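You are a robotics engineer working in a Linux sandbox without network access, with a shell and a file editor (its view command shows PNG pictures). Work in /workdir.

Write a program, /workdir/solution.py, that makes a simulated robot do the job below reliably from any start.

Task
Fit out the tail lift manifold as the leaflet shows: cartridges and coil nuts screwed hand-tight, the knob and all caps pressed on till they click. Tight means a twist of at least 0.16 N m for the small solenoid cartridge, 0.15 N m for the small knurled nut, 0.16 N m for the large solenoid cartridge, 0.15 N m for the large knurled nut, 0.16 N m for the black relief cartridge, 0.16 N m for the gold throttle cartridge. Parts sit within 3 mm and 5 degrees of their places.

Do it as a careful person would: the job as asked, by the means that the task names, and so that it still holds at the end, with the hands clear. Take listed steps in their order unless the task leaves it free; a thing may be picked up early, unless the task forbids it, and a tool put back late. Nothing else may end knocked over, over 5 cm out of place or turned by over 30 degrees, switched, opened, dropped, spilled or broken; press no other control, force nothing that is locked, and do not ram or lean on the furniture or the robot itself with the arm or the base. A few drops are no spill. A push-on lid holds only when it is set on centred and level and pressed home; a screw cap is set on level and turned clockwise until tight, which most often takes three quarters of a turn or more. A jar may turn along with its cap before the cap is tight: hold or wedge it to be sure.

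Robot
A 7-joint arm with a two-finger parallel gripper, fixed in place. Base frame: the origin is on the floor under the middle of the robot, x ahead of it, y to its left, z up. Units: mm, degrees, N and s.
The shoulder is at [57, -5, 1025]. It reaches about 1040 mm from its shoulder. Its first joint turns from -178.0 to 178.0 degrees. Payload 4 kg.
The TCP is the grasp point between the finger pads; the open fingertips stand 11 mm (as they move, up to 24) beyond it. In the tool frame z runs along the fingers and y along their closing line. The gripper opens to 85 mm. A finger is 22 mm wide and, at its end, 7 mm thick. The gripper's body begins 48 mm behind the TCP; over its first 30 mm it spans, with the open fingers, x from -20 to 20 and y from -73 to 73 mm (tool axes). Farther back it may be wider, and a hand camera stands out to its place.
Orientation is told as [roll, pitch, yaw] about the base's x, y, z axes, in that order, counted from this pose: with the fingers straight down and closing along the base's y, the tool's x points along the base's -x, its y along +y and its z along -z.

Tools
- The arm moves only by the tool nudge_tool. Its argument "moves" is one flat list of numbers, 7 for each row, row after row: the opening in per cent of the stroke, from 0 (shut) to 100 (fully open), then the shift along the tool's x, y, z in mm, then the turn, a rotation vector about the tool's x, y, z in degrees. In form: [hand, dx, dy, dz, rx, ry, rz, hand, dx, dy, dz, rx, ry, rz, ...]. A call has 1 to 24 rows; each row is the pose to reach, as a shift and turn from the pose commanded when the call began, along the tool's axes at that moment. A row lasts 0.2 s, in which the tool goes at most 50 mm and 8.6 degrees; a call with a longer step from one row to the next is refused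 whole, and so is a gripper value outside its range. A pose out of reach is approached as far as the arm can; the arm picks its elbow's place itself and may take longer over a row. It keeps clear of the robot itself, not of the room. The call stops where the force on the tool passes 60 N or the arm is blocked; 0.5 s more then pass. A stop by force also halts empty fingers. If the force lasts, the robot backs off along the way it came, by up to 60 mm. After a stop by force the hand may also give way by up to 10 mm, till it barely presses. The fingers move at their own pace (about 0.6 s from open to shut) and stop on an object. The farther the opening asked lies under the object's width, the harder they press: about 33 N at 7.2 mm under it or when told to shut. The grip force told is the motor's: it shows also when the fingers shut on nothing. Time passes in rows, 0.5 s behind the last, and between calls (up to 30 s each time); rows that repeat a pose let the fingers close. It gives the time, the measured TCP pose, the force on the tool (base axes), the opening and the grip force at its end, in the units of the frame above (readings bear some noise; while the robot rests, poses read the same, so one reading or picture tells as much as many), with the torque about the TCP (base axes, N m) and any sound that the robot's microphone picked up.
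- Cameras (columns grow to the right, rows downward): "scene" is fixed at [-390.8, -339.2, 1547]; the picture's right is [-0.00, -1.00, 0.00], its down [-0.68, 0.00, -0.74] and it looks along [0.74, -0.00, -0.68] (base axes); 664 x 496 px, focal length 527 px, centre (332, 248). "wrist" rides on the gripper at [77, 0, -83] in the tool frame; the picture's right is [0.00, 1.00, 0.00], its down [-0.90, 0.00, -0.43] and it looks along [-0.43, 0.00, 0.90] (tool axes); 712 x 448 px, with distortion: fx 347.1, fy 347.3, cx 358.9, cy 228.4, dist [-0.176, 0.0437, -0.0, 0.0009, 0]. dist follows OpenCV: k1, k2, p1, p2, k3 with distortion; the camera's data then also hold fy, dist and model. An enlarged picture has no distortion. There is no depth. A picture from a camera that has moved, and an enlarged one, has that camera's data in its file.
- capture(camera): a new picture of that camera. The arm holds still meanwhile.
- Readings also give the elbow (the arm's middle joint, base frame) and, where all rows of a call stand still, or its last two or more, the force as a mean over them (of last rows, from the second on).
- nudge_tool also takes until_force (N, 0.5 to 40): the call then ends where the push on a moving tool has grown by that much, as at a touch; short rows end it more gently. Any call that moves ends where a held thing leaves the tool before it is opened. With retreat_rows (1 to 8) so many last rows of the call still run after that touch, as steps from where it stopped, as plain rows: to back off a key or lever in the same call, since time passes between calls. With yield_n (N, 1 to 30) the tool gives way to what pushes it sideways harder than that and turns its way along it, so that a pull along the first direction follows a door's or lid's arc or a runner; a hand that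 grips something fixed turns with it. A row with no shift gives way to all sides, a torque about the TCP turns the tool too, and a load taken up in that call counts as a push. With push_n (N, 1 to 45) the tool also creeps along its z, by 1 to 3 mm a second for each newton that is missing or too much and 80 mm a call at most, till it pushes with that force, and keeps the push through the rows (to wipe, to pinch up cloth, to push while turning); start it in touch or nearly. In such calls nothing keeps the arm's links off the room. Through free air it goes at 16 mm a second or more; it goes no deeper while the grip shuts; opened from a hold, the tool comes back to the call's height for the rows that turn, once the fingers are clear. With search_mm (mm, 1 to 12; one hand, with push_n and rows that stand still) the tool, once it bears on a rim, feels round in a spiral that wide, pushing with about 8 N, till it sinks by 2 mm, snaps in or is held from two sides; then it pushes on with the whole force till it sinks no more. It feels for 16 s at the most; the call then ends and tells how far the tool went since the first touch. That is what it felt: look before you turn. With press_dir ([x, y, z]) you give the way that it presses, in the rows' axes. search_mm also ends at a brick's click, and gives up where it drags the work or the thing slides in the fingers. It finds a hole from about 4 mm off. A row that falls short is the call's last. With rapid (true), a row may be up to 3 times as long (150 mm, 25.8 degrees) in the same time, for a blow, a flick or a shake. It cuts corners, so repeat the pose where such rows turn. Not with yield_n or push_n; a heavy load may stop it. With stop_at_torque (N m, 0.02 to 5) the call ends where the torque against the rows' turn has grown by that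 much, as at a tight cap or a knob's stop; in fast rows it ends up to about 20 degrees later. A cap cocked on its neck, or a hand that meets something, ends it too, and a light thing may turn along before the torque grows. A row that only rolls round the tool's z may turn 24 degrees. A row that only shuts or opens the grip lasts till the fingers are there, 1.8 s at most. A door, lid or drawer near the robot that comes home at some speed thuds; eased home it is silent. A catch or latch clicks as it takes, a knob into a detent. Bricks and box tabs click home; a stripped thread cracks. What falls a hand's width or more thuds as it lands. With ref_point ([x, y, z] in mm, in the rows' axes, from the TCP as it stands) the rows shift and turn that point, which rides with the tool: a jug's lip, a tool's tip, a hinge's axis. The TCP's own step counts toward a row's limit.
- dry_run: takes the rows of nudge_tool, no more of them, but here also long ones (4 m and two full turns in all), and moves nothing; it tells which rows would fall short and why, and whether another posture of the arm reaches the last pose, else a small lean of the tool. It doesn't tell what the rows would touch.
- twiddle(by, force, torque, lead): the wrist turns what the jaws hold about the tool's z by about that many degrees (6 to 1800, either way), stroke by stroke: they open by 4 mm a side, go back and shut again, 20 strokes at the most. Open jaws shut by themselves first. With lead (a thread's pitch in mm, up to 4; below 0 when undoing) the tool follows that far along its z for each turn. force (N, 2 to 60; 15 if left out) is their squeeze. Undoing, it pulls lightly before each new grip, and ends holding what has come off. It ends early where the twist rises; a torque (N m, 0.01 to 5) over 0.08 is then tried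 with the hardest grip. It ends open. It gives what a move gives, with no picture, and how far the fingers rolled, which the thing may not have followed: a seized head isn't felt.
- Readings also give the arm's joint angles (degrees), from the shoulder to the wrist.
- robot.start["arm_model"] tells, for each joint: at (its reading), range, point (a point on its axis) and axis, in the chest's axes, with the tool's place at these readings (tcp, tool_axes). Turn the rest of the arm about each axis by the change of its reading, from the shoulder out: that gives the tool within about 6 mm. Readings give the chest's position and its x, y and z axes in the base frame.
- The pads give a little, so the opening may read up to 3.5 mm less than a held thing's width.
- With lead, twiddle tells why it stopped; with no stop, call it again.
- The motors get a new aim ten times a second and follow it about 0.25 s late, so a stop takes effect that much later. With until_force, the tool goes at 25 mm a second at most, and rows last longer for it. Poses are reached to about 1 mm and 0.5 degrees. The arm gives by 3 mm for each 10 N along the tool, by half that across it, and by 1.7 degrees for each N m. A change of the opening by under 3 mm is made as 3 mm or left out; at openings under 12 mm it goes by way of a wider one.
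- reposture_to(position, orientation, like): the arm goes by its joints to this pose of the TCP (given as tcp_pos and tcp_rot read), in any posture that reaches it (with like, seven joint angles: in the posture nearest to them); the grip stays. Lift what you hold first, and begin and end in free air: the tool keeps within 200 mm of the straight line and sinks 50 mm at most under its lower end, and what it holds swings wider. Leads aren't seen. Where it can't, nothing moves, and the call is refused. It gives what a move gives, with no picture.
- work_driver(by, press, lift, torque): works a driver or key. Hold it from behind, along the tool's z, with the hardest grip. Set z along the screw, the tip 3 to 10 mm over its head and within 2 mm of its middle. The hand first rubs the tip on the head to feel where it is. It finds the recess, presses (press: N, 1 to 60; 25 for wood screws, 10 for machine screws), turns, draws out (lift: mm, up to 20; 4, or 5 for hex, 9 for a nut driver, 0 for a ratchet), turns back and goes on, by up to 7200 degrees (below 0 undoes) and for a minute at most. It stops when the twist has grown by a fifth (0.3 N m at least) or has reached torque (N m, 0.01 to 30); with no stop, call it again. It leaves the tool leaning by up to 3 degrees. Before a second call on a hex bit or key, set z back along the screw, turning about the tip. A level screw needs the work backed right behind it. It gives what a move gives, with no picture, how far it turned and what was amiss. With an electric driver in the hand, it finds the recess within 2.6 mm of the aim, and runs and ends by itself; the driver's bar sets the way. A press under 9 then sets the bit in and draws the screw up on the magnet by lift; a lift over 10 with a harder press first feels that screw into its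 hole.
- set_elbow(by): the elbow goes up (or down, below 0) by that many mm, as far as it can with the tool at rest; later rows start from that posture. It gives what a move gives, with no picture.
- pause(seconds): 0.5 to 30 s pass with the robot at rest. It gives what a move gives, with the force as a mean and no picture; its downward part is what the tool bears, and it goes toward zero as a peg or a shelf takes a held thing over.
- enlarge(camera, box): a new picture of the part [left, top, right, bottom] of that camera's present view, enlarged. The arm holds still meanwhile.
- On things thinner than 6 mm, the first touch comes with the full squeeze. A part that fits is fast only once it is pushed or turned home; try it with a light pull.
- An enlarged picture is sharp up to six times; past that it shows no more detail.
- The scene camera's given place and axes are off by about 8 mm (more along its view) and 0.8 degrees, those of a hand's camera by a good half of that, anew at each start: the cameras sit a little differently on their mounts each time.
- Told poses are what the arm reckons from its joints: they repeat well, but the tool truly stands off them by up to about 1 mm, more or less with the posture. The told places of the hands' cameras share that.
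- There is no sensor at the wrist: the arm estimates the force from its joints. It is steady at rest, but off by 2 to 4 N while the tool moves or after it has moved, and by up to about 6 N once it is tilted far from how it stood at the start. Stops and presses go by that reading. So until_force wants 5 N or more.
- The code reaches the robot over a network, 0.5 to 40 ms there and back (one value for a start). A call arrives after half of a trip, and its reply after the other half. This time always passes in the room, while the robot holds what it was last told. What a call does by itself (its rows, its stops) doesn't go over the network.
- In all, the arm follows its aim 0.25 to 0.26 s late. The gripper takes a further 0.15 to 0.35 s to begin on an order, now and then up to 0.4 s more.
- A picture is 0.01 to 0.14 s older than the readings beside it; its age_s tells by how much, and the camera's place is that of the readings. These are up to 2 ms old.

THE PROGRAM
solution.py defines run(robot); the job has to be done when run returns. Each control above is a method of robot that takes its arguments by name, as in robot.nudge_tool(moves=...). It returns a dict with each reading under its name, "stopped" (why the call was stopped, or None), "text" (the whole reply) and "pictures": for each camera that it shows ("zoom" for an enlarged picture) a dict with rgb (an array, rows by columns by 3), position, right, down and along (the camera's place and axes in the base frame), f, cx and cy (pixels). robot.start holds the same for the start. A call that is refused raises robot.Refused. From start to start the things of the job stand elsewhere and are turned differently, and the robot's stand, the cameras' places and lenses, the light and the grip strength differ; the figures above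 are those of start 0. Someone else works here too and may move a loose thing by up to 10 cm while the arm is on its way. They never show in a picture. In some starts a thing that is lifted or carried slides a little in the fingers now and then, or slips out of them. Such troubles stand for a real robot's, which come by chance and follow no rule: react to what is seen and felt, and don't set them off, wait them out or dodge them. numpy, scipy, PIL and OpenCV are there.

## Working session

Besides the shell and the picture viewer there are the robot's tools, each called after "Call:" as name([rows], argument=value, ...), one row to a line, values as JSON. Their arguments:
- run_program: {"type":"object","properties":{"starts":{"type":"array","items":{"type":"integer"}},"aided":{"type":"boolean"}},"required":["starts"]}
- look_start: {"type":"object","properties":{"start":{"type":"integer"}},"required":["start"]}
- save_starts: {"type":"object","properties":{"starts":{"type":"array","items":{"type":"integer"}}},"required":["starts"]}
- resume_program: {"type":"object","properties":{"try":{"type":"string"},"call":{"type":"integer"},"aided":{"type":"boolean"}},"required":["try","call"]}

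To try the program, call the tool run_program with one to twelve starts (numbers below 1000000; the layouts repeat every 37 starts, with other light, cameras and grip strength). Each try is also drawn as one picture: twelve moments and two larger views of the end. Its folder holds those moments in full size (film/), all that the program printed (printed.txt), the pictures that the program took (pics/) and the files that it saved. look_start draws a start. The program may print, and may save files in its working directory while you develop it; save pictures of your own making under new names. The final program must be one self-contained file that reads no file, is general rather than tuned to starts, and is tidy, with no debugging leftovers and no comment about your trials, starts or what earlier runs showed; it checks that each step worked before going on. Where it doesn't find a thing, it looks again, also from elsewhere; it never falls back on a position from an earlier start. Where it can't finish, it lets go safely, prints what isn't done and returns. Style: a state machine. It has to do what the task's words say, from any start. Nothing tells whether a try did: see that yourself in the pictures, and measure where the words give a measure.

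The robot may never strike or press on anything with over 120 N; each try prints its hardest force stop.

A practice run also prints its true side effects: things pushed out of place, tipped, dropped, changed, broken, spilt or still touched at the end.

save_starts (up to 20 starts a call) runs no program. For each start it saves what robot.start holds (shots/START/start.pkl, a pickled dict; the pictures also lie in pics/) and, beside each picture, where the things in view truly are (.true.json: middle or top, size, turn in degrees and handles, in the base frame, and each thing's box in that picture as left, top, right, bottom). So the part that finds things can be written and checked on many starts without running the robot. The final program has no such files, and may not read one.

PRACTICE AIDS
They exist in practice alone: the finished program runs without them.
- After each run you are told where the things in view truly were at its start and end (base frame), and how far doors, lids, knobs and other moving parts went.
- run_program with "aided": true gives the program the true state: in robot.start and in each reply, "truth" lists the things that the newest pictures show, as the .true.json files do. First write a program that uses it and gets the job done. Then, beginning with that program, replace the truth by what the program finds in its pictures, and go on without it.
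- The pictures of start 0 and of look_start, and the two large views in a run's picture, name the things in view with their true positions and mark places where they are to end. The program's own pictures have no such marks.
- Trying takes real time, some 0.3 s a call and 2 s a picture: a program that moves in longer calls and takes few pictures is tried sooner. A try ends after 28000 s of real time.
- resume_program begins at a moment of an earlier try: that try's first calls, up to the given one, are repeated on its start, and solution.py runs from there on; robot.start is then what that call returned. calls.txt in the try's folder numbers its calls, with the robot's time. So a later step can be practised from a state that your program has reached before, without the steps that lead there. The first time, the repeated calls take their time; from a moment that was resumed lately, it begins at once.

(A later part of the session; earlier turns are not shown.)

View /workdir/tmp/a.png

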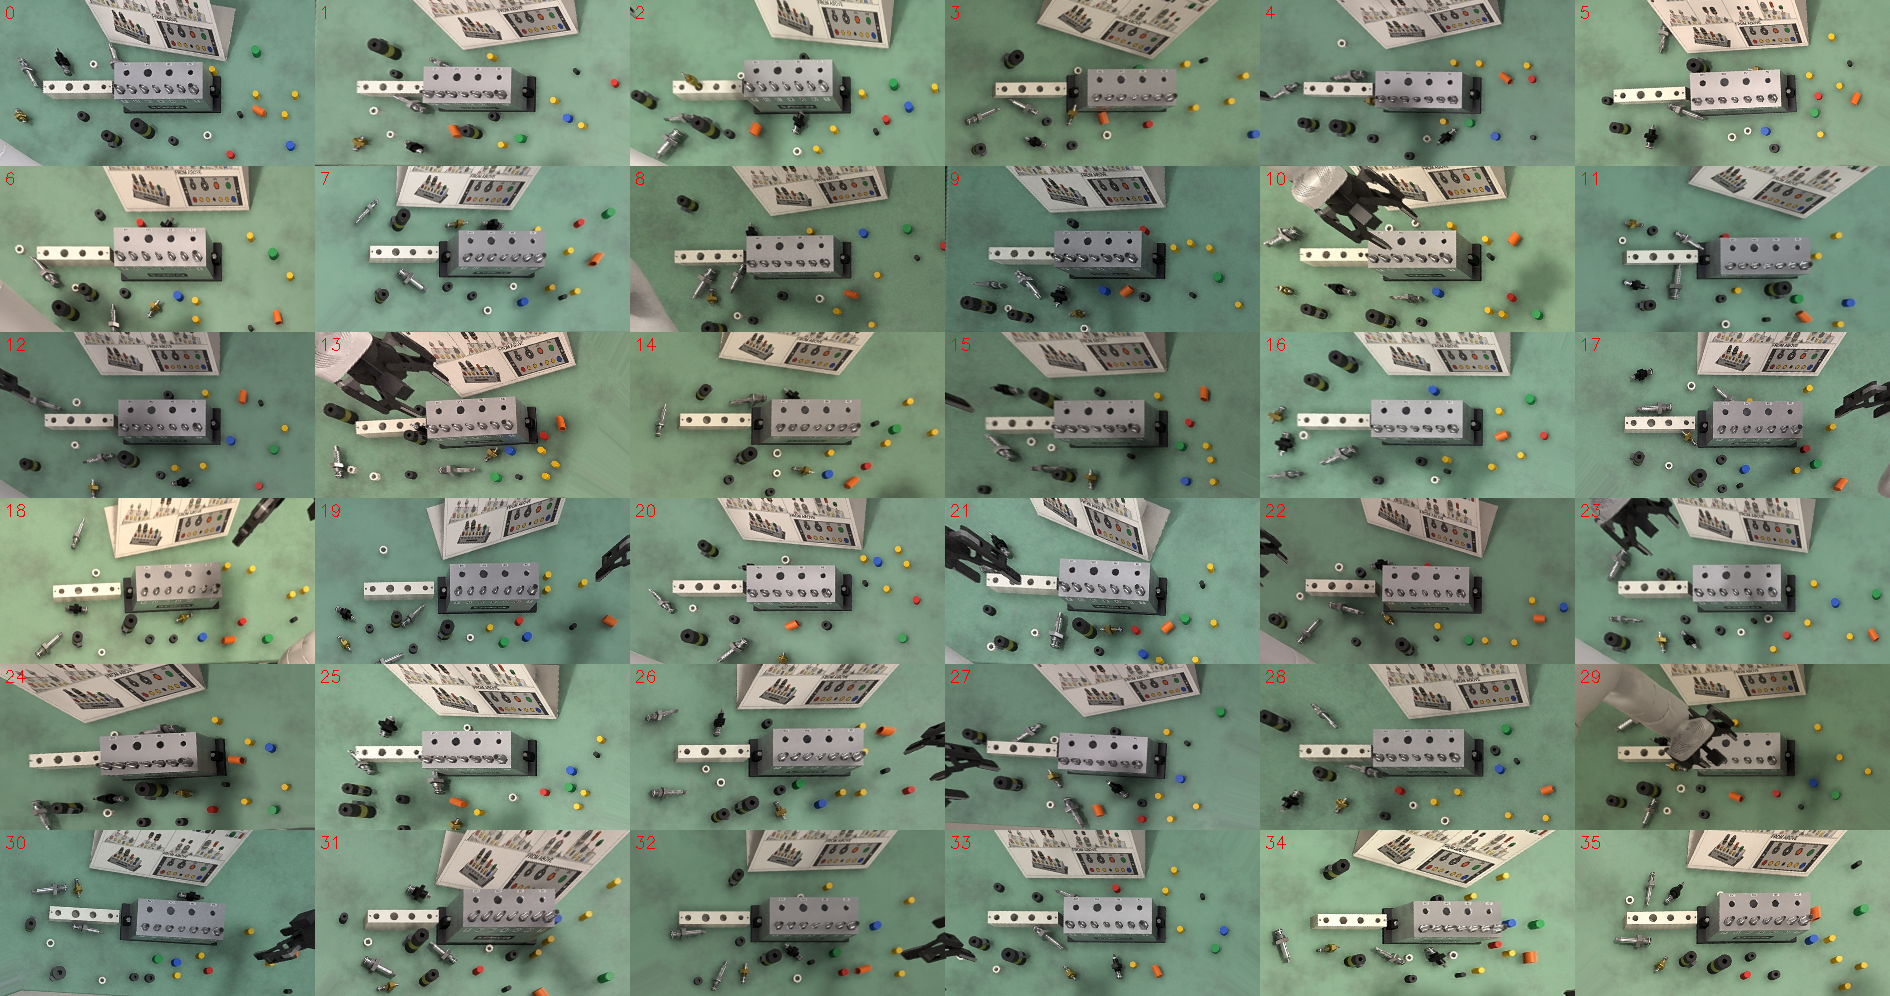

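```bash
cd /workdir; ls; ls dev src tmp runs; wc -l dev/*.py src/*.py tmp/*.py; cat src/a_base.py src/c_view.py
```

```text
dev
pics
runs
shots
solution.py
src
start0
tmp
dev:
ml.py
mont.py
x0.py
x1.py
x2.py
x3.py

runs:
003_start0
004_start0
005_start0
006_start0
007_start0
008_start0
009_start0
010_start0

src:
a_base.py
c_view.py

tmp:
a.png
b.png
ba.py
cal0.npy
find.py
m0.png
m1.png
m2.png
m3.png
m4.png
man.pkl
ortho.py
q.py
stats.py
    9 dev/ml.py
   17 dev/mont.py
   67 dev/x0.py
   52 dev/x1.py
   45 dev/x2.py
   23 dev/x3.py
   77 src/a_base.py
   63 src/c_view.py
   49 tmp/ba.py
   32 tmp/find.py
   21 tmp/ortho.py
    6 tmp/q.py
   15 tmp/stats.py
  476 total
"""Fit out the tail lift manifold in the order of its leaflet.

Lengths are in mm, angles in degrees, forces in N and torques in N m.  A pose is a 4 x 4 matrix in the base
frame.  A part's own frame has z along its axis and its origin at the end that goes on first.  The manifold's
frame lies in the middle of its top face, x from port P to port T and y towards the leaflet.
"""
from dataclasses import dataclass, field
from functools import lru_cache

import cv2
import numpy as np
from scipy.ndimage import gaussian_filter1d
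from scipy.optimize import least_squares
from scipy.spatial.transform import Rotation, Slerp

UP = np.array([0., 0., 1.])


# ---------------------------------------------------------------- poses

def rot(axis, angle):
    return Rotation.from_euler(axis, angle, degrees=True).as_matrix()


def pose(position=(0, 0, 0), axes=np.eye(3)):
    out = np.eye(4)
    out[:3, :3], out[:3, 3] = axes, position
    return out


def twist(six):
    """The pose for a shift and a rotation vector."""
    return pose(six[:3], Rotation.from_rotvec(six[3:6], degrees=True).as_matrix())


def untwist(frame):
    return np.r_[frame[:3, 3], Rotation.from_matrix(frame[:3, :3]).as_rotvec(degrees=True)]


def inverse(frame):
    return pose(-frame[:3, :3].T @ frame[:3, 3], frame[:3, :3].T)


def carry(frame, points):
    return np.asarray(points, float) @ frame[:3, :3].T + frame[:3, 3]


def shifted(frame, shift):
    return pose(frame[:3, 3] + shift, frame[:3, :3])


def unit(vector):
    return vector / (np.linalg.norm(vector, axis=-1, keepdims=True) + 1e-12)


def heading(vector):
    return float(np.degrees(np.arctan2(vector[1], vector[0])))


def wrap(angle):
    return (angle + 180) % 360 - 180


def tilt_of(frame):
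    return float(np.degrees(np.arccos(np.clip(frame[2, 2], -1, 1))))


def downward(yaw, lean=0.):
    """Tool axes: fingers down, turned by yaw, then leant about their closing line (above 0: camera side up)."""
    return rot('z', yaw) @ np.diag([-1., 1., -1.]) @ rot('y', lean)


def circle(radius, z=0., count=24, centre=(0, 0)):
    angle = np.linspace(0, 2 * np.pi, count, endpoint=False)
    return np.c_[centre[0] + radius * np.cos(angle), centre[1] + radius * np.sin(angle), np.full(count, float(z))]


# ---------------------------------------------------------------- pictures

class View:
    """One picture with its camera; fix is the camera's true pose in the frame of its told pose."""

    def __init__(self, picture, fix=np.eye(4), gains=np.ones(3)):
        self.rgb = np.asarray(picture['rgb'], np.float32) * np.float32(gains)
        self.size = np.array(self.rgb.shape[1::-1])
        axes = np.array([picture['right'], picture['down'], picture['along']], float).T
        self.told = pose(picture['position'], Rotation.from_matrix(axes).as_matrix())
        self.frame = self.told @ fix
        self.focal = np.array([picture['f'], picture.get('fy', picture['f'])], float)
        self.centre = np.array([picture['cx'], picture['cy']], float)
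        self.dist = np.array(picture.get('dist', np.zeros(5)), float)

    @property
    def eye(self):
        return self.frame[:3, 3]

    def project(self, points, frame=None):
        local = carry(inverse(self.frame if frame is None else frame), points)
        flat = np.clip(local[..., :2] / np.maximum(local[..., 2:], 1.), -1.9, 1.9)
        if self.dist.any():
            k1, k2, p1, p2, _ = self.dist
            x, y, r2 = flat[..., 0], flat[..., 1], (flat ** 2).sum(-1)
            gain = 1 + k1 * r2 + k2 * r2 * r2
            flat = np.stack([x * gain + 2 * p1 * x * y + p2 * (r2 + 2 * x * x),
                             y * gain + 2 * p2 * x * y + p1 * (r2 + 2 * y * y)], -1)
        return flat * self.focal + self.centre

    def rays(self, pixels):
        flat = (np.atleast_2d(pixels) - self.centre) / self.focal
        if self.dist.any():
            flat = cv2.undistortPointsIter(flat[:, None], np.eye(3), self.dist, None, None, (3, 30, 1e-8))[:, 0]
        return np.c_[flat, np.ones(len(flat))] @ self.frame[:3, :3].T

    def on_level(self, pixels, z):
        rays = self.rays(pixels)
        return self.eye + rays * (z - self.eye[2]) / np.minimum(rays[:, 2:], -1e-3)

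    def scale(self, point):
        """Pixels for each mm at that point."""
        return self.focal[0] / max((point - self.eye) @ self.frame[:3, 2], 1.)

    def contains(self, pixels, border=1.):
        return ((pixels >= border) & (pixels <= self.size - 1 - border)).all(-1)

    def plan(self, frame, xs, ys):
        """The picture laid on the x-y plane of a frame, and the mask of what it covers."""
        x, y = np.meshgrid(xs, ys)
        pixels = self.project(carry(frame, np.stack([x, y, 0 * x], -1)))
        return sample(self.rgb, pixels), self.contains(pixels)


def sample(image, pixels):
    pixels = np.asarray(pixels, np.float32)
    return cv2.remap(image, pixels[..., 0], pixels[..., 1], cv2.INTER_LINEAR, borderMode=cv2.BORDER_REPLICATE)


def greenness(rgb):
    return np.log((rgb[..., 1] + 12) / np.sqrt((rgb[..., 0] + 12) * (rgb[..., 2] + 12)))
```

```bash
cd /workdir; cat dev/x0.py dev/x1.py dev/x2.py dev/x3.py dev/mont.py dev/ml.py
```

```text
import numpy as np, cv2, pickle, time, os
from scipy.spatial.transform import Rotation as Rot
np.set_printoptions(precision=2, suppress=True, linewidth=200)
R0 = np.diag([-1., 1., -1.])
def pose_of(r):
    return np.array(r['tcp_pos'], float), Rot.from_euler('xyz', r['tcp_rot'], degrees=True).as_matrix() @ R0
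def Rz(a): return Rot.from_euler('z', a, degrees=True).as_matrix()
def Ry(a): return Rot.from_euler('y', a, degrees=True).as_matrix()
def Rx(a): return Rot.from_euler('x', a, degrees=True).as_matrix()
def down(yaw, lean=0.): return Rz(yaw) @ R0 @ Ry(lean)
class A:
    def __init__(s, robot):
        s.r = robot; s.last = robot.start; s.hand = 100.; s.log = []
    def go(s, p, R, hand=None, step=40., rstep=7., hold=0, **kw):
        if hand is not None: s.hand = hand
        p = np.array(p, float)
        while True:
            p0, Ra = pose_of(s.last)
            d = Ra.T @ (p - p0); w = Rot.from_matrix(Ra.T @ R).as_rotvec(degrees=True)
            n = max(1, int(np.ceil(max(np.linalg.norm(d) / step, np.linalg.norm(w) / rstep))))
            rows = [[s.hand, *(d * k / n), *(w * k / n)] for k in range(1, min(n, 24 - hold) + 1)]
            rows += [rows[-1]] * hold
            t=time.time()
            s.last = s.r.nudge_tool(moves=[float(x) for r in rows for x in r], **kw)
            s.dt=time.time()-t
            if n <= 24 - hold or s.last['stopped']: break
        p0, Ra = pose_of(s.last)
        print('go', p, 'err', p0 - p, Rot.from_matrix(R.T @ Ra).as_rotvec(degrees=True), s.last['stopped'], 'F', s.last['contact_force'], 'w', s.last['width'], 't', s.last['time_s'], round(s.dt,2), list(s.last.get('pictures',{})))
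        return s.last
    def rel(s, d, **kw):
        p, R = pose_of(s.last); return s.go(p + d, R, **kw)
    def pic(s, cam='wrist', box=None, tag=''):
        t=time.time()
        r = s.r.capture(camera=cam) if box is None else s.r.enlarge(camera=cam, box=[int(b) for b in box])
        P = list(r['pictures'].values())[0]
        s.log.append(dict(tag=tag, cam=cam, box=box, pic=P, state={k: v for k, v in s.last.items() if k != 'pictures'}, truth=r.get('truth')))
        print('pic', len(s.log) - 1, tag, round(time.time()-t,2))
        return P
    def save(s): pickle.dump(s.log, open('log.pkl', 'wb'))
def proj(P, X):
    X = np.atleast_2d(X) - P['position']
    z = X @ P['along']; x = X @ P['right'] / z; y = X @ P['down'] / z
    if 'dist' in P:
        k = P['dist']; r2 = x * x + y * y; g = 1 + k[0] * r2 + k[1] * r2 * r2
        x, y = x * g + 2 * k[2] * x * y + k[3] * (r2 + 2 * x * x), y * g + k[2] * (r2 + 2 * y * y) + 2 * k[3] * x * y
    return np.stack([x * P['f'] + P['cx'], y * P.get('fy', P['f']) + P['cy']], -1)
def ray(P, uv):
    uv = np.atleast_2d(np.array(uv, float))
    K = np.array([[P['f'], 0, P['cx']], [0, P.get('fy', P['f']), P['cy']], [0, 0, 1]])
    if 'dist' in P: n = cv2.undistortPointsIter(uv[:, None], K, np.array(P['dist'], float), None, None, (3, 50, 1e-9))[:, 0]
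    else: n = (uv - [P['cx'], P['cy']]) / P['f']
    return n[:, :1] * P['right'] + n[:, 1:] * P['down'] + P['along']
def onz(P, uv, z):
    d = ray(P, uv); return P['position'] + d * ((z - P['position'][2]) / d[:, 2:])
CAM = np.array([77., 0, -83])
def look_pose(target, R, dist, ang=0.):
    d = Ry(-(25.5 + ang)) @ np.array([0, 0, 1.])
    return np.array(target, float) - R @ (CAM + d * dist)
def wrist_now(a):
    P = dict(a.r.start['pictures']['wrist']); p, R = pose_of(a.last)
    P['position'] = p + R @ CAM; P['right'] = R[:, 1]; P['along'] = R @ Ry(-25.5) @ [0, 0, 1.]; P['down'] = np.cross(P['along'], P['right'])
    return P
def zoom(a, X, half, tag=''):
    P = wrist_now(a); c = proj(P, X)[0]; h = half * P['f'] / ((X - P['position']) @ P['along'])
    w = h * 712 / 448
    x0 = np.clip(c[0] - w, 0, 712 - 2 * w); y0 = np.clip(c[1] - h, 0, 448 - 2 * h)
    return a.pic('wrist', [x0, y0, x0 + 2 * w, y0 + 2 * h], tag)
def turn(axis, angle):
    return Rot.from_rotvec(axis * np.radians(angle)[..., None]).as_matrix()
class Kin:
    def __init__(s, start):
        m = start['arm_model']; C = np.array(start['chest axes']).T; o = np.array(start['chest position'])
        s.at = np.array(m['at']); s.lim = np.array(m['range'])
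        s.pt = np.array(m['point']) @ C.T + o; s.ax = np.array(m['axis']) @ C.T; s.ax /= np.linalg.norm(s.ax, axis=1)[:, None]
        s.p = C @ m['tcp'] + o; s.R = C @ np.array(m['tool_axes']).T
    def fk(s, q):
        q = np.atleast_2d(q); n = len(q); R = np.tile(np.eye(3), (n, 1, 1)); t = np.zeros((n, 3)); P = []; A = []
        for j in range(7):
            P.append(R @ s.pt[j] + t); A.append(R @ s.ax[j])
            R = R @ turn(s.ax[j], q[:, j] - s.at[j]); t = P[-1] - R @ s.pt[j]
        return R @ s.p + t, R @ s.R, np.stack(P, 1), np.stack(A, 1)
    def ik(s, p, R, q, its=40):
        q = np.array(q, float)
        for i in range(its):
            pp, RR, P, A = s.fk(q)
            e = np.c_[(p - pp) / 300, Rot.from_matrix(R @ RR.transpose(0, 2, 1)).as_rotvec()]
            J = np.concatenate([np.cross(A, pp[:, None] - P) / 300, A], 2)
            d = (J @ np.linalg.solve(J.transpose(0, 2, 1) @ J + 2e-3 * np.eye(6), e[..., None]))[..., 0]
            d *= np.minimum(1, .5 / (abs(d).max(1)[:, None] + 1e-9))
            q = (q + np.degrees(d) + 180) % 360 - 180
        return q, np.linalg.norm(e, axis=1) < 3e-3, P
    def best(s, p, R):
        az = np.degrees(np.arctan2(p[1], p[0] - 57))
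        seeds = [[az + j3 * .5, 35, j3, 90, j5, j6, 0] for j3 in (-80, -40, 0, 40, 80) for j5, j6 in ((0, 60), (0, -40), (90, 60), (-90, 60))]
        q, ok, P = s.ik(p, R, seeds)
        m = np.minimum(q - s.lim[:, 0], s.lim[:, 1] - q).min(1)
        cost = -np.minimum(m, 30) * 5 - P[:, 3, 2] * .2 + abs(q[:, 4]) * .1 + np.where(ok & (m > 2), 0, 1e6)
        i = cost.argmin(); return (q[i] if cost[i] < 1e5 else None), m[i]
def eul(R): return [float(x) for x in Rot.from_matrix(R @ R0).as_euler('xyz', degrees=True)]
def repost(a, p, R):
    if not hasattr(a, 'k'): a.k = Kin(a.r.start)
    q, m = a.k.best(np.array(p, float), R); t0=a.last['time_s']
    try: a.last = a.r.reposture_to(position=[float(x) for x in p], orientation=eul(R), like=[float(x) for x in q])
    except a.r.Refused as e: print('REFUSED', e); return False
    p0, Ra = pose_of(a.last)
    print('repost', np.array(p), 'err', p0 - p, Rot.from_matrix(R.T @ Ra).as_rotvec(degrees=True), 'like', q.round(0), 'got', a.last['joint angles'], a.last['stopped'], round(a.last['time_s']-t0,1))
    return True
def settle(a, t=.5):
    p, R = pose_of(a.last); a.last = a.r.pause(seconds=t); p1, R1 = pose_of(a.last); print('  settle', p1 - p, 'F', a.last['contact_force'], a.last['wrist_torque'])
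def extra(r):
    return [l for l in r['text'].split('\n') if l.split(':')[0] not in ('time_s','tcp_pos','tcp_rot','contact_force','width','elbow','chest position','chest axes','truth')]
MC=np.array([453.0,-340.2,808]); MR=Rz(-135.04)
def M(x,y,z): return MC+MR@[x,y,z]
def truth(a,name,near=None):
    T=[t for t in a.r.capture(camera='scene')['truth'] if t['name']==name]
    print('  truth',[(t['centre'],t['yaw'],t['tilt']) for t in T]); return T
import sys
def quiet():
    sys.stdout=open('out.txt','w',buffering=1)
def short(r):
    out=[]
    for l in r['text'].split('\n'):
        k=l.split(':')[0]
        if k in ('time_s','tcp_pos','tcp_rot','contact_force','width','elbow','chest position','chest axes','truth','wrist_torque','finger_force','joint angles','mean force') or k.startswith('joints allow'): continue
        if l.startswith('stopped in row') and 'as was asked; the commanded pose now lies' in l: l=l[:18]+' force'
        out.append(l)
    return ' | '.join(out)
class B(A):
    def __init__(s, robot):
        A.__init__(s, robot); s.last=robot.pause(seconds=.5); s.cmd = pose_of(s.last)
    def show(s, tag, p=None, R=None):
        p0, Ra = pose_of(s.last); r=s.last
        e = '' if p is None else f"err {p0-p} {Rot.from_matrix(R.T @ Ra).as_rotvec(degrees=True).round(1)}"
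        print(' '.join(f"{tag} {p0} {e} F {r['contact_force']} T {r['wrist_torque']} w {r['width']} ff {r['finger_force']} t {r['time_s']} {short(r)}".split()))
    def go(s, p, R, hand=None, step=45., rstep=8., hold=0, show=True, **kw):
        if hand is not None: s.hand = hand
        p = np.array(p, float)
        while True:
            p0, Ra = s.cmd
            d = Ra.T @ (p - p0); w = Rot.from_matrix(Ra.T @ R).as_rotvec(degrees=True)
            n = max(1, int(np.ceil(max(np.linalg.norm(d) / step, np.linalg.norm(w) / rstep))))
            v = np.ones(n) if step<20 else np.r_[.3,.7,np.ones(max(0,n-2)),.7,.3]
            u = np.cumsum(v)/v.sum(); done=len(u)<=24-hold; u=u[:24-hold]
            rows = [[s.hand, *(d * k), *(w * k)] for k in u]
            rows += [rows[-1]] * hold
            s.last = s.r.nudge_tool(moves=[float(x) for r in rows for x in r], **kw)
            s.cmd = (p0+Ra@d*u[-1], Ra@Rot.from_rotvec(w*u[-1],degrees=True).as_matrix())
            if s.last['stopped'] or 'push_n' in kw or np.linalg.norm(pose_of(s.last)[0]-s.cmd[0])>12: s.cmd=pose_of(s.last); break
            if done: break
        if show or s.last['stopped'] or np.linalg.norm(pose_of(s.last)[0]-p)>2: s.show('go',p,R)
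        return s.last
    def rel(s, d, **kw): return s.go(s.cmd[0] + d, s.cmd[1], **kw)
    def jump(s,p,R):
        if repost(s,p,R): s.cmd=(np.array(p,float),R)
    def wait(s,t=.5): s.last=s.r.pause(seconds=t)
    def tw(s,**kw):
        s.last=s.r.twiddle(**kw); s.cmd=pose_of(s.last); s.hand=s.last['width']/.85; s.show('twiddle'); print(s.last['tcp_rot'],s.last['joint angles'])
def tru(a,name,cam='wrist'):
    T=[t for t in a.r.capture(camera=cam)['truth'] if t['name']==name]
    print('  truth',[(t['centre'],t['yaw'],t['tilt']) for t in T]); return T
def scene(a,X,half,tag=''):
    P=a.r.start['pictures']['scene'] if 'scene' in a.r.start.get('pictures',{}) else a.r.capture(camera='scene')['pictures']['scene']
    c=proj(P,X)[0]; h=max(42,half*P['f']/((X-P['position'])@P['along'])); w=h*664/496
    return a.pic('scene',[c[0]-w,c[1]-h,c[0]+w,c[1]+h],tag)
def tip(w): return 24.4-57.15*(1-np.sqrt(1-((w/2-6)/57.15)**2))
def cart(a,name,X,az,tilt,L,W,hole,yaw,sgrip=43):
    ax=Rz(az)@Ry(tilt)@[0,0,1]; H=np.array(X)+ax*(sgrip-L/2); R=down(az,tilt-45); off=tip(W)-4
    p=H-R[:,2]*off
    a.go(p-R[:,2]*70,R,hand=(W+16)/.85); a.go(p,R,step=15,hold=2); a.go(p,R,hand=0); a.wait(); a.show('grip')
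    a.go(p+[0,0,80],R,hold=1); zoom(a,H+[0,0,80]-ax*10,50,'lifted'); tru(a,name)
    R=down(yaw,-45); N=M(hole,25.4,0)+[0,0,sgrip]-R[:,2]*off
    a.go(N+[0,0,110],R); a.go(N+[0,0,15],R,hold=2); a.wait(); a.pic(tag='over'); zoom(a,M(hole,25.4,25),45,'over'); tru(a,name); scene(a,M(hole,25.4,45),90,'over'); print(a.last['joint angles'])
    a.go(N+[0,0,-36],R,step=3,until_force=8); tru(a,name)
    a.rel([0,0,0],hand=(W+12)/.85); a.wait(); tru(a,name); zoom(a,M(hole,25.4,15),45,'in')
    a.rel(-R[:,2]*70); a.rel([0,0,60])
def pick(a,X,yaw,W,zt,lean=0):
    R=down(yaw,lean); p=np.array([X[0],X[1],zt])-R[:,2]*tip(W)
    a.go([p[0],p[1],a.cmd[0][2]] if p[0]<700 else p+[0,0,110],R,hand=(W+16)/.85,show=False); a.go(p+[0,0,50],R,show=False); a.go(p,R,step=15,hold=2,show=False); a.go(p,R,hand=0,show=False); a.wait(); a.show('grip'); a.go(p+[0,0,90],R,show=False)
def put(a,X,yaw,W,zt,lean=0,**kw):
    R=down(yaw,lean); p=np.array([X[0],X[1],zt])-R[:,2]*tip(W)
    a.go(p+[0,0,90],R,show=False); a.go(p+[0,0,10],R,show=False); a.go(p,R,step=3,until_force=6);  a.rel([0,0,0],hand=(W+14)/.85,show=False); a.rel([0,0,90],show=False)
def screw(a,n,hole,zt,W,yaw=205):
    R=down(yaw); a.go(M(hole,25.4,170),R,hand=(W+16)/.85,show=False); a.go(M(hole,25.4,zt+tip(W)+15),R,show=False); a.go(M(hole,25.4,zt+tip(W)),R,step=3,until_force=6)
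    for k in range(3):
        a.tw(by=1440,force=20,torque=.25,lead=1.5); tru(a,n)
        if 'stopped' in short(a.last): break
    a.rel([0,0,0],hand=(W+16)/.85,show=False); a.rel([0,0,90],show=False)
import sys, cv2, numpy as np, glob
def mont(ims, cols, out, scale=1.0, labels=None):
    h=max(i.shape[0] for i in ims); w=max(i.shape[1] for i in ims)
    rows=(len(ims)+cols-1)//cols
    M=np.zeros((rows*h,cols*w,3),np.uint8)
    for k,i in enumerate(ims):
        M[k//cols*h:k//cols*h+i.shape[0],k%cols*w:k%cols*w+i.shape[1]]=i
        if labels: cv2.putText(M,str(labels[k]),(k%cols*w+4,k//cols*h+int(18/scale)),0,0.55/scale,(0,0,255),max(1,int(1.5/scale)))
    if scale!=1: M=cv2.resize(M,None,fx=scale,fy=scale,interpolation=cv2.INTER_AREA)
    cv2.imwrite(out,M)
if __name__=='__main__':
    d=sys.argv[1]; cols=int(sys.argv[2]); sc=float(sys.argv[3]); ids=[]
    for a in sys.argv[4:]:
        if '-' in a: x,y=a.split('-'); ids+=range(int(x),int(y)+1)
        else: ids.append(int(a))
    fs=[sorted(glob.glob(f'{d}/pics/{i:03d}_*.png'))[0] for i in ids]
    mont([cv2.imread(f) for f in fs],cols,'tmp/a.png',sc,ids)
import sys, pickle, cv2
sys.path.insert(0,'/workdir/dev')
from mont import mont
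d=sys.argv[1]; cols=int(sys.argv[2]); sc=float(sys.argv[3]); ids=[]
for a in sys.argv[4:]:
    if '-' in a: x,y=a.split('-'); ids+=range(int(x),int(y)+1)
    else: ids.append(int(a))
L=pickle.load(open(d+'/log.pkl','rb'))
mont([L[i]['pic']['rgb'][...,::-1].copy() for i in ids],cols,'tmp/a.png',sc,[f"{i} {L[i]['tag']}" for i in ids])
```

```bash
cd /workdir; cat tmp/find.py tmp/ba.py
```

```text
exec(open('src/a_base.py').read()+open('src/c_view.py').read())
import pickle,time,sys
sys.path.insert(0,'dev'); from mont import mont
BLOCK=(290,120,68); BORES=[(-105,10.),(-35,13.7),(35,11.6),(105,8.5)]; BORE_Y=25.5; PORT_Y=-34.3
def template(step=4.):
    x,y=np.meshgrid(np.arange(-188,189,step),np.arange(-188,189,step))
    return x,y
def candidates(view,z,step=4.):
    xs=ys=np.arange(-1000,1000,step); xs=np.arange(-500,1100,step)
    rgb,ok=view.plan(pose((0,0,z)),xs,ys)
    light=np.log(rgb.mean(2)+20); green=np.clip(greenness(rgb),0,.2)/.2
    spots=cv2.GaussianBlur(light,(0,0),1.)-cv2.morphologyEx(cv2.GaussianBlur(light,(0,0),1.),cv2.MORPH_CLOSE,cv2.getStructuringElement(2,(11,11)))
    spots=np.clip(-spots/.4,0,1).astype(np.float32)
    plain=((1-spots)*(1-green)*ok*(rgb.mean(2)>70)).astype(np.float32); spots=spots*ok; green=(green*ok).astype(np.float32)
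    Y,X=np.nonzero(cv2.blur(plain,(15,15))>.4); X=xs[X]; Y=ys[Y]; keep=np.hypot(X,Y)<900; X=X[keep];Y=Y[keep]
    def at(img,pts,yaw):
        p=np.array(pts,float)@rot('z',yaw)[:2,:2].T
        return img[np.clip(np.rint((Y[:,None]+p[:,1]-ys[0])/step).astype(int),0,len(ys)-1),np.clip(np.rint((X[:,None]+p[:,0]-xs[0])/step).astype(int),0,len(xs)-1)].mean(1)
    best=[]
    for yaw in range(0,360,3):
        s=at(spots,[(x,BORE_Y) for x,r in BORES],yaw)*at(plain,[(x,y) for x in (-134,-70,0,70,134) for y in (12,32,50)],yaw)**2*(.3+at(spots,[(x,PORT_Y) for x in range(-120,121,40)],yaw))*(.3+at(green,[(x,y) for x in (-120,-40,40,120) for y in (-85,78)],yaw))
        i=s.argmax(); best.append((s[i],X[i],Y[i],yaw))
    return sorted(best)[::-1]
if __name__=='__main__':
  out={}; ims=[]
  for s in range(37):
    d=pickle.load(open(f'shots/{s}/start.pkl','rb')); v=View(d['pictures']['scene']); t=time.time()
    b=candidates(v,808); other=[c for c in b if abs(wrap(c[3]-b[0][3]))>15 or np.hypot(c[1]-b[0][1],c[2]-b[0][2])>40][0]
    print(s,np.round(b[0],2),round(other[0],2),int(np.hypot(b[0][1]-57,b[0][2])),int(heading([b[0][1]-57,b[0][2]])-b[0][3]+360)%360,round(time.time()-t,1))
    out[s]=b[0]; F=pose((b[0][1],b[0][2],750),rot('z',b[0][3]))
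    ims.append(v.plan(F,np.arange(-600,500,3.5),np.arange(330,-250,-3.5))[0][...,::-1].astype(np.uint8))
  pickle.dump(out,open('tmp/man.pkl','wb')); mont(ims[:36],6,'tmp/a.png',1,list(range(36)))
exec(open('dev/x0.py').read())
from scipy.optimize import least_squares
from scipy.ndimage import map_coordinates, gaussian_filter
import sys; sys.path.insert(0,'dev'); from mont import mont
L=pickle.load(open('runs/004_start0/log.pkl','rb'))[:12]
def cor(P,c):
    Q=dict(P); M=np.stack([P['right'],P['down'],P['along']],1); Q['position']=P['position']+M@c[:3]
    M=M@Rot.from_rotvec(c[3:6],degrees=True).as_matrix(); Q['right'],Q['down'],Q['along']=M.T; return Q
x=np.r_[np.zeros(6),452,-336,806,-135.3, 290,120, -105,-35,35,105, 26, 10.5,14,12,9.2, -120,-80,-40,0,40,80,120, -34, 22,22,22,22,22,22,22, 5,3.7,3.7,2,3.7,3.7,7.5]
def pts(x):
    l,w=x[10:12]/2; A=[];T=[];K=[]
    for a,b in (((-l,-w),(l,-w)),((l,-w),(l,w)),((l,w),(-l,w)),((-l,w),(-l,-w))):
        for t in np.linspace(.04,.96,30): A.append([a[0]+(b[0]-a[0])*t,a[1]+(b[1]-a[1])*t,0]); T.append(np.r_[np.subtract(b,a)/np.linalg.norm(np.subtract(b,a)),0]); K.append(0)
    for i in range(4):
        for t in np.linspace(0,2*np.pi,16,endpoint=False): A.append([x[12+i]+x[17+i]*np.cos(t),x[16]+x[17+i]*np.sin(t),0]); T.append([-np.sin(t),np.cos(t),0]); K.append(1)
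    for i in range(7):
        for t in np.linspace(0,2*np.pi,12,endpoint=False): A.append([x[21+i]+x[36+i]*np.cos(t),x[28]+x[36+i]*np.sin(t),x[29+i]]); T.append([-np.sin(t),np.cos(t),0]); K.append(2)
    R=Rz(x[9]); return np.array(A)@R.T+x[6:9],np.array(T)@R.T,np.array(K)
G=[gaussian_filter(np.log(l['pic']['rgb'].astype(float)+15),(0.8,0.8,0)) for l in L]
for it,reach in enumerate([4,3,2,1.5,1.2,1,1,.8]):
    A,T,K=pts(x); obs=[]
    for l,g in zip(L,G):
        P=cor(l['pic'],x); uv=proj(P,A); t=proj(P,A+T*.1)-uv; t/=np.linalg.norm(t,axis=1)[:,None]; n=np.c_[t[:,1],-t[:,0]]
        sc=P['f']/np.median((A-P['position'])@P['along'])
        out=proj(P,A+np.cross(T,[0,0,1])*.1)-uv; n*=np.sign((n*out).sum(1))[:,None]
        s=np.arange(-reach*sc-1,reach*sc+1.01,.25); q=uv[:,None]+s[None,:,None]*n[:,None]
        pr=np.stack([map_coordinates(g[...,c],[q[...,1],q[...,0]],order=1) for c in range(3)],-1)
        d=np.gradient(pr,axis=1)*4
        sco=np.where((K==0)[:,None],np.linalg.norm(d,axis=2),d.sum(2)/1.7); sco=gaussian_filter(sco,(0,2))
        j=sco.argmax(1); ok=(q[...,0].min(1)>1)&(q[...,0].max(1)<710)&(q[...,1].min(1)>1)&(q[...,1].max(1)<446)&(sco.max(1)>.04)&(j>0)&(j<len(s)-1)
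        if sc<1.5: ok&=K==0
        if it<2: ok&=K==0
        obs.append((ok,uv+s[j][:,None]*n,n,sc))
    x0=x.copy()
    def res(x):
        A=pts(x)[0]
        return np.concatenate([((proj(cor(l['pic'],x),A)-o[1])*o[2]).sum(1)[o[0]]/o[3] for l,o in zip(L,obs)]+[(x-x0)*.01])
    r=least_squares(res,x,loss='soft_l1',f_scale=.2,max_nfev=12); x=r.x
    print(it,len(r.fun),np.median(abs(r.fun)).round(3))
print('cam',x[:6],'pose',x[6:10],'size',x[10:12],'cav',x[12:17],x[17:21],'\nports',x[21:29],'h',x[29:36],'r',x[36:])
for l,o in zip(L,obs):
    e=((proj(cor(l['pic'],x),pts(x)[0])-o[1])*o[2]).sum(1)[o[0]]/o[3]; print(np.median(abs(e)).round(2),end=' ')
np.save('tmp/cal0.npy',x)
ims=[]
for i in (2,5,6,7):
    im=L[i]['pic']['rgb'][...,::-1].copy()
    for p in proj(cor(L[i]['pic'],x),pts(x)[0]): cv2.circle(im,tuple(np.round(p*16).astype(int)),16,(0,0,255),-1,16,4)
    ims.append(im)
mont(ims,2,'tmp/a.png')
```

View /workdir/start0/pics/000_scene.png

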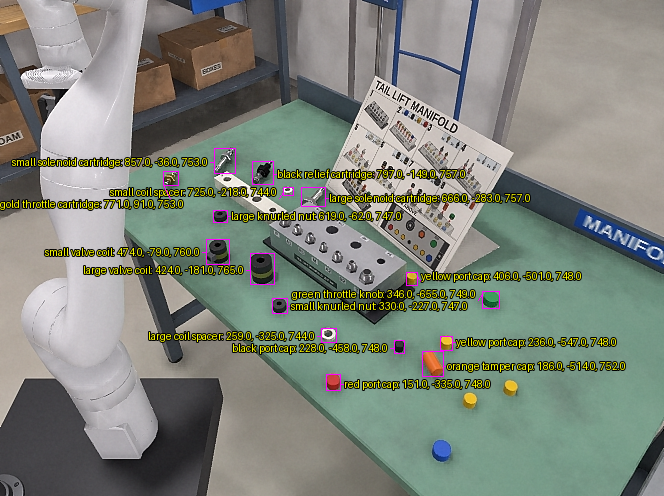

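```bash
cd /workdir; python -c "
import pickle
for r in ['004','005','007','008','009','010']:
    try:
        L=pickle.load(open(f'runs/{r}_start0/log.pkl','rb'))
        print(r,[(i,l['tag']) for i,l in enumerate(L)])
    except Exception as e: print(r,e)
"; python dev/ml.py runs/004_start0 3 0.7 0-11
```

```text
004 [(0, 'over'), (1, 'over'), (2, 'top'), (3, 'top'), (4, 'top'), (5, 'top'), (6, 'side'), (7, 'side'), (8, 'yaw'), (9, 'yaw'), (10, 'yaw'), (11, 'yaw'), (12, 'small coil spacer'), (13, 'small valve coil'), (14, 'large coil spacer'), (15, 'large valve coil'), (16, 'small solenoid cartridge'), (17, 'small knurled nut'), (18, 'large solenoid cartridge'), (19, 'large knurled nut'), (20, 'black relief cartridge'), (21, 'gold throttle cartridge'), (22, 'orange tamper cap'), (23, 'green throttle knob'), (24, 'red port cap'), (25, 'yellow port cap'), (26, 'yellow port cap'), (27, 'black port cap'), (28, 'gripper'), (29, 'gripper'), (30, 'gripper')]
005 [(0, 'hover'), (1, 'at'), (2, 'held'), (3, 'held'), (4, 'over port'), (5, 'over port'), (6, 'pressed'), (7, 'after')]
007 [(0, 'gold throttle cartridge'), (1, 'small solenoid cartridge'), (2, 'black relief cartridge'), (3, 'large solenoid cartridge'), (4, 'orange tamper cap'), (5, 'small valve coil'), (6, 'large valve coil')]
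008 [(0, 'lifted'), (1, 'over'), (2, 'over'), (3, 'over'), (4, 'in'), (5, 'standing'), (6, 'done'), (7, 'lifted'), (8, 'over'), (9, 'over'), (10, 'over'), (11, 'in'), (12, 'standing'), (13, 'done')]
009 [(0, 'lifted'), (1, 'over'), (2, 'over'), (3, 'over'), (4, 'in'), (5, 'spacer'), (6, 'coil'), (7, 'nut'), (8, 'nut done'), (9, 'knob'), (10, 'orange'), (11, 'orange'), (12, 'end')]
010 [Errno 2] No such file or directory: 'runs/010_start0/log.pkl'
```

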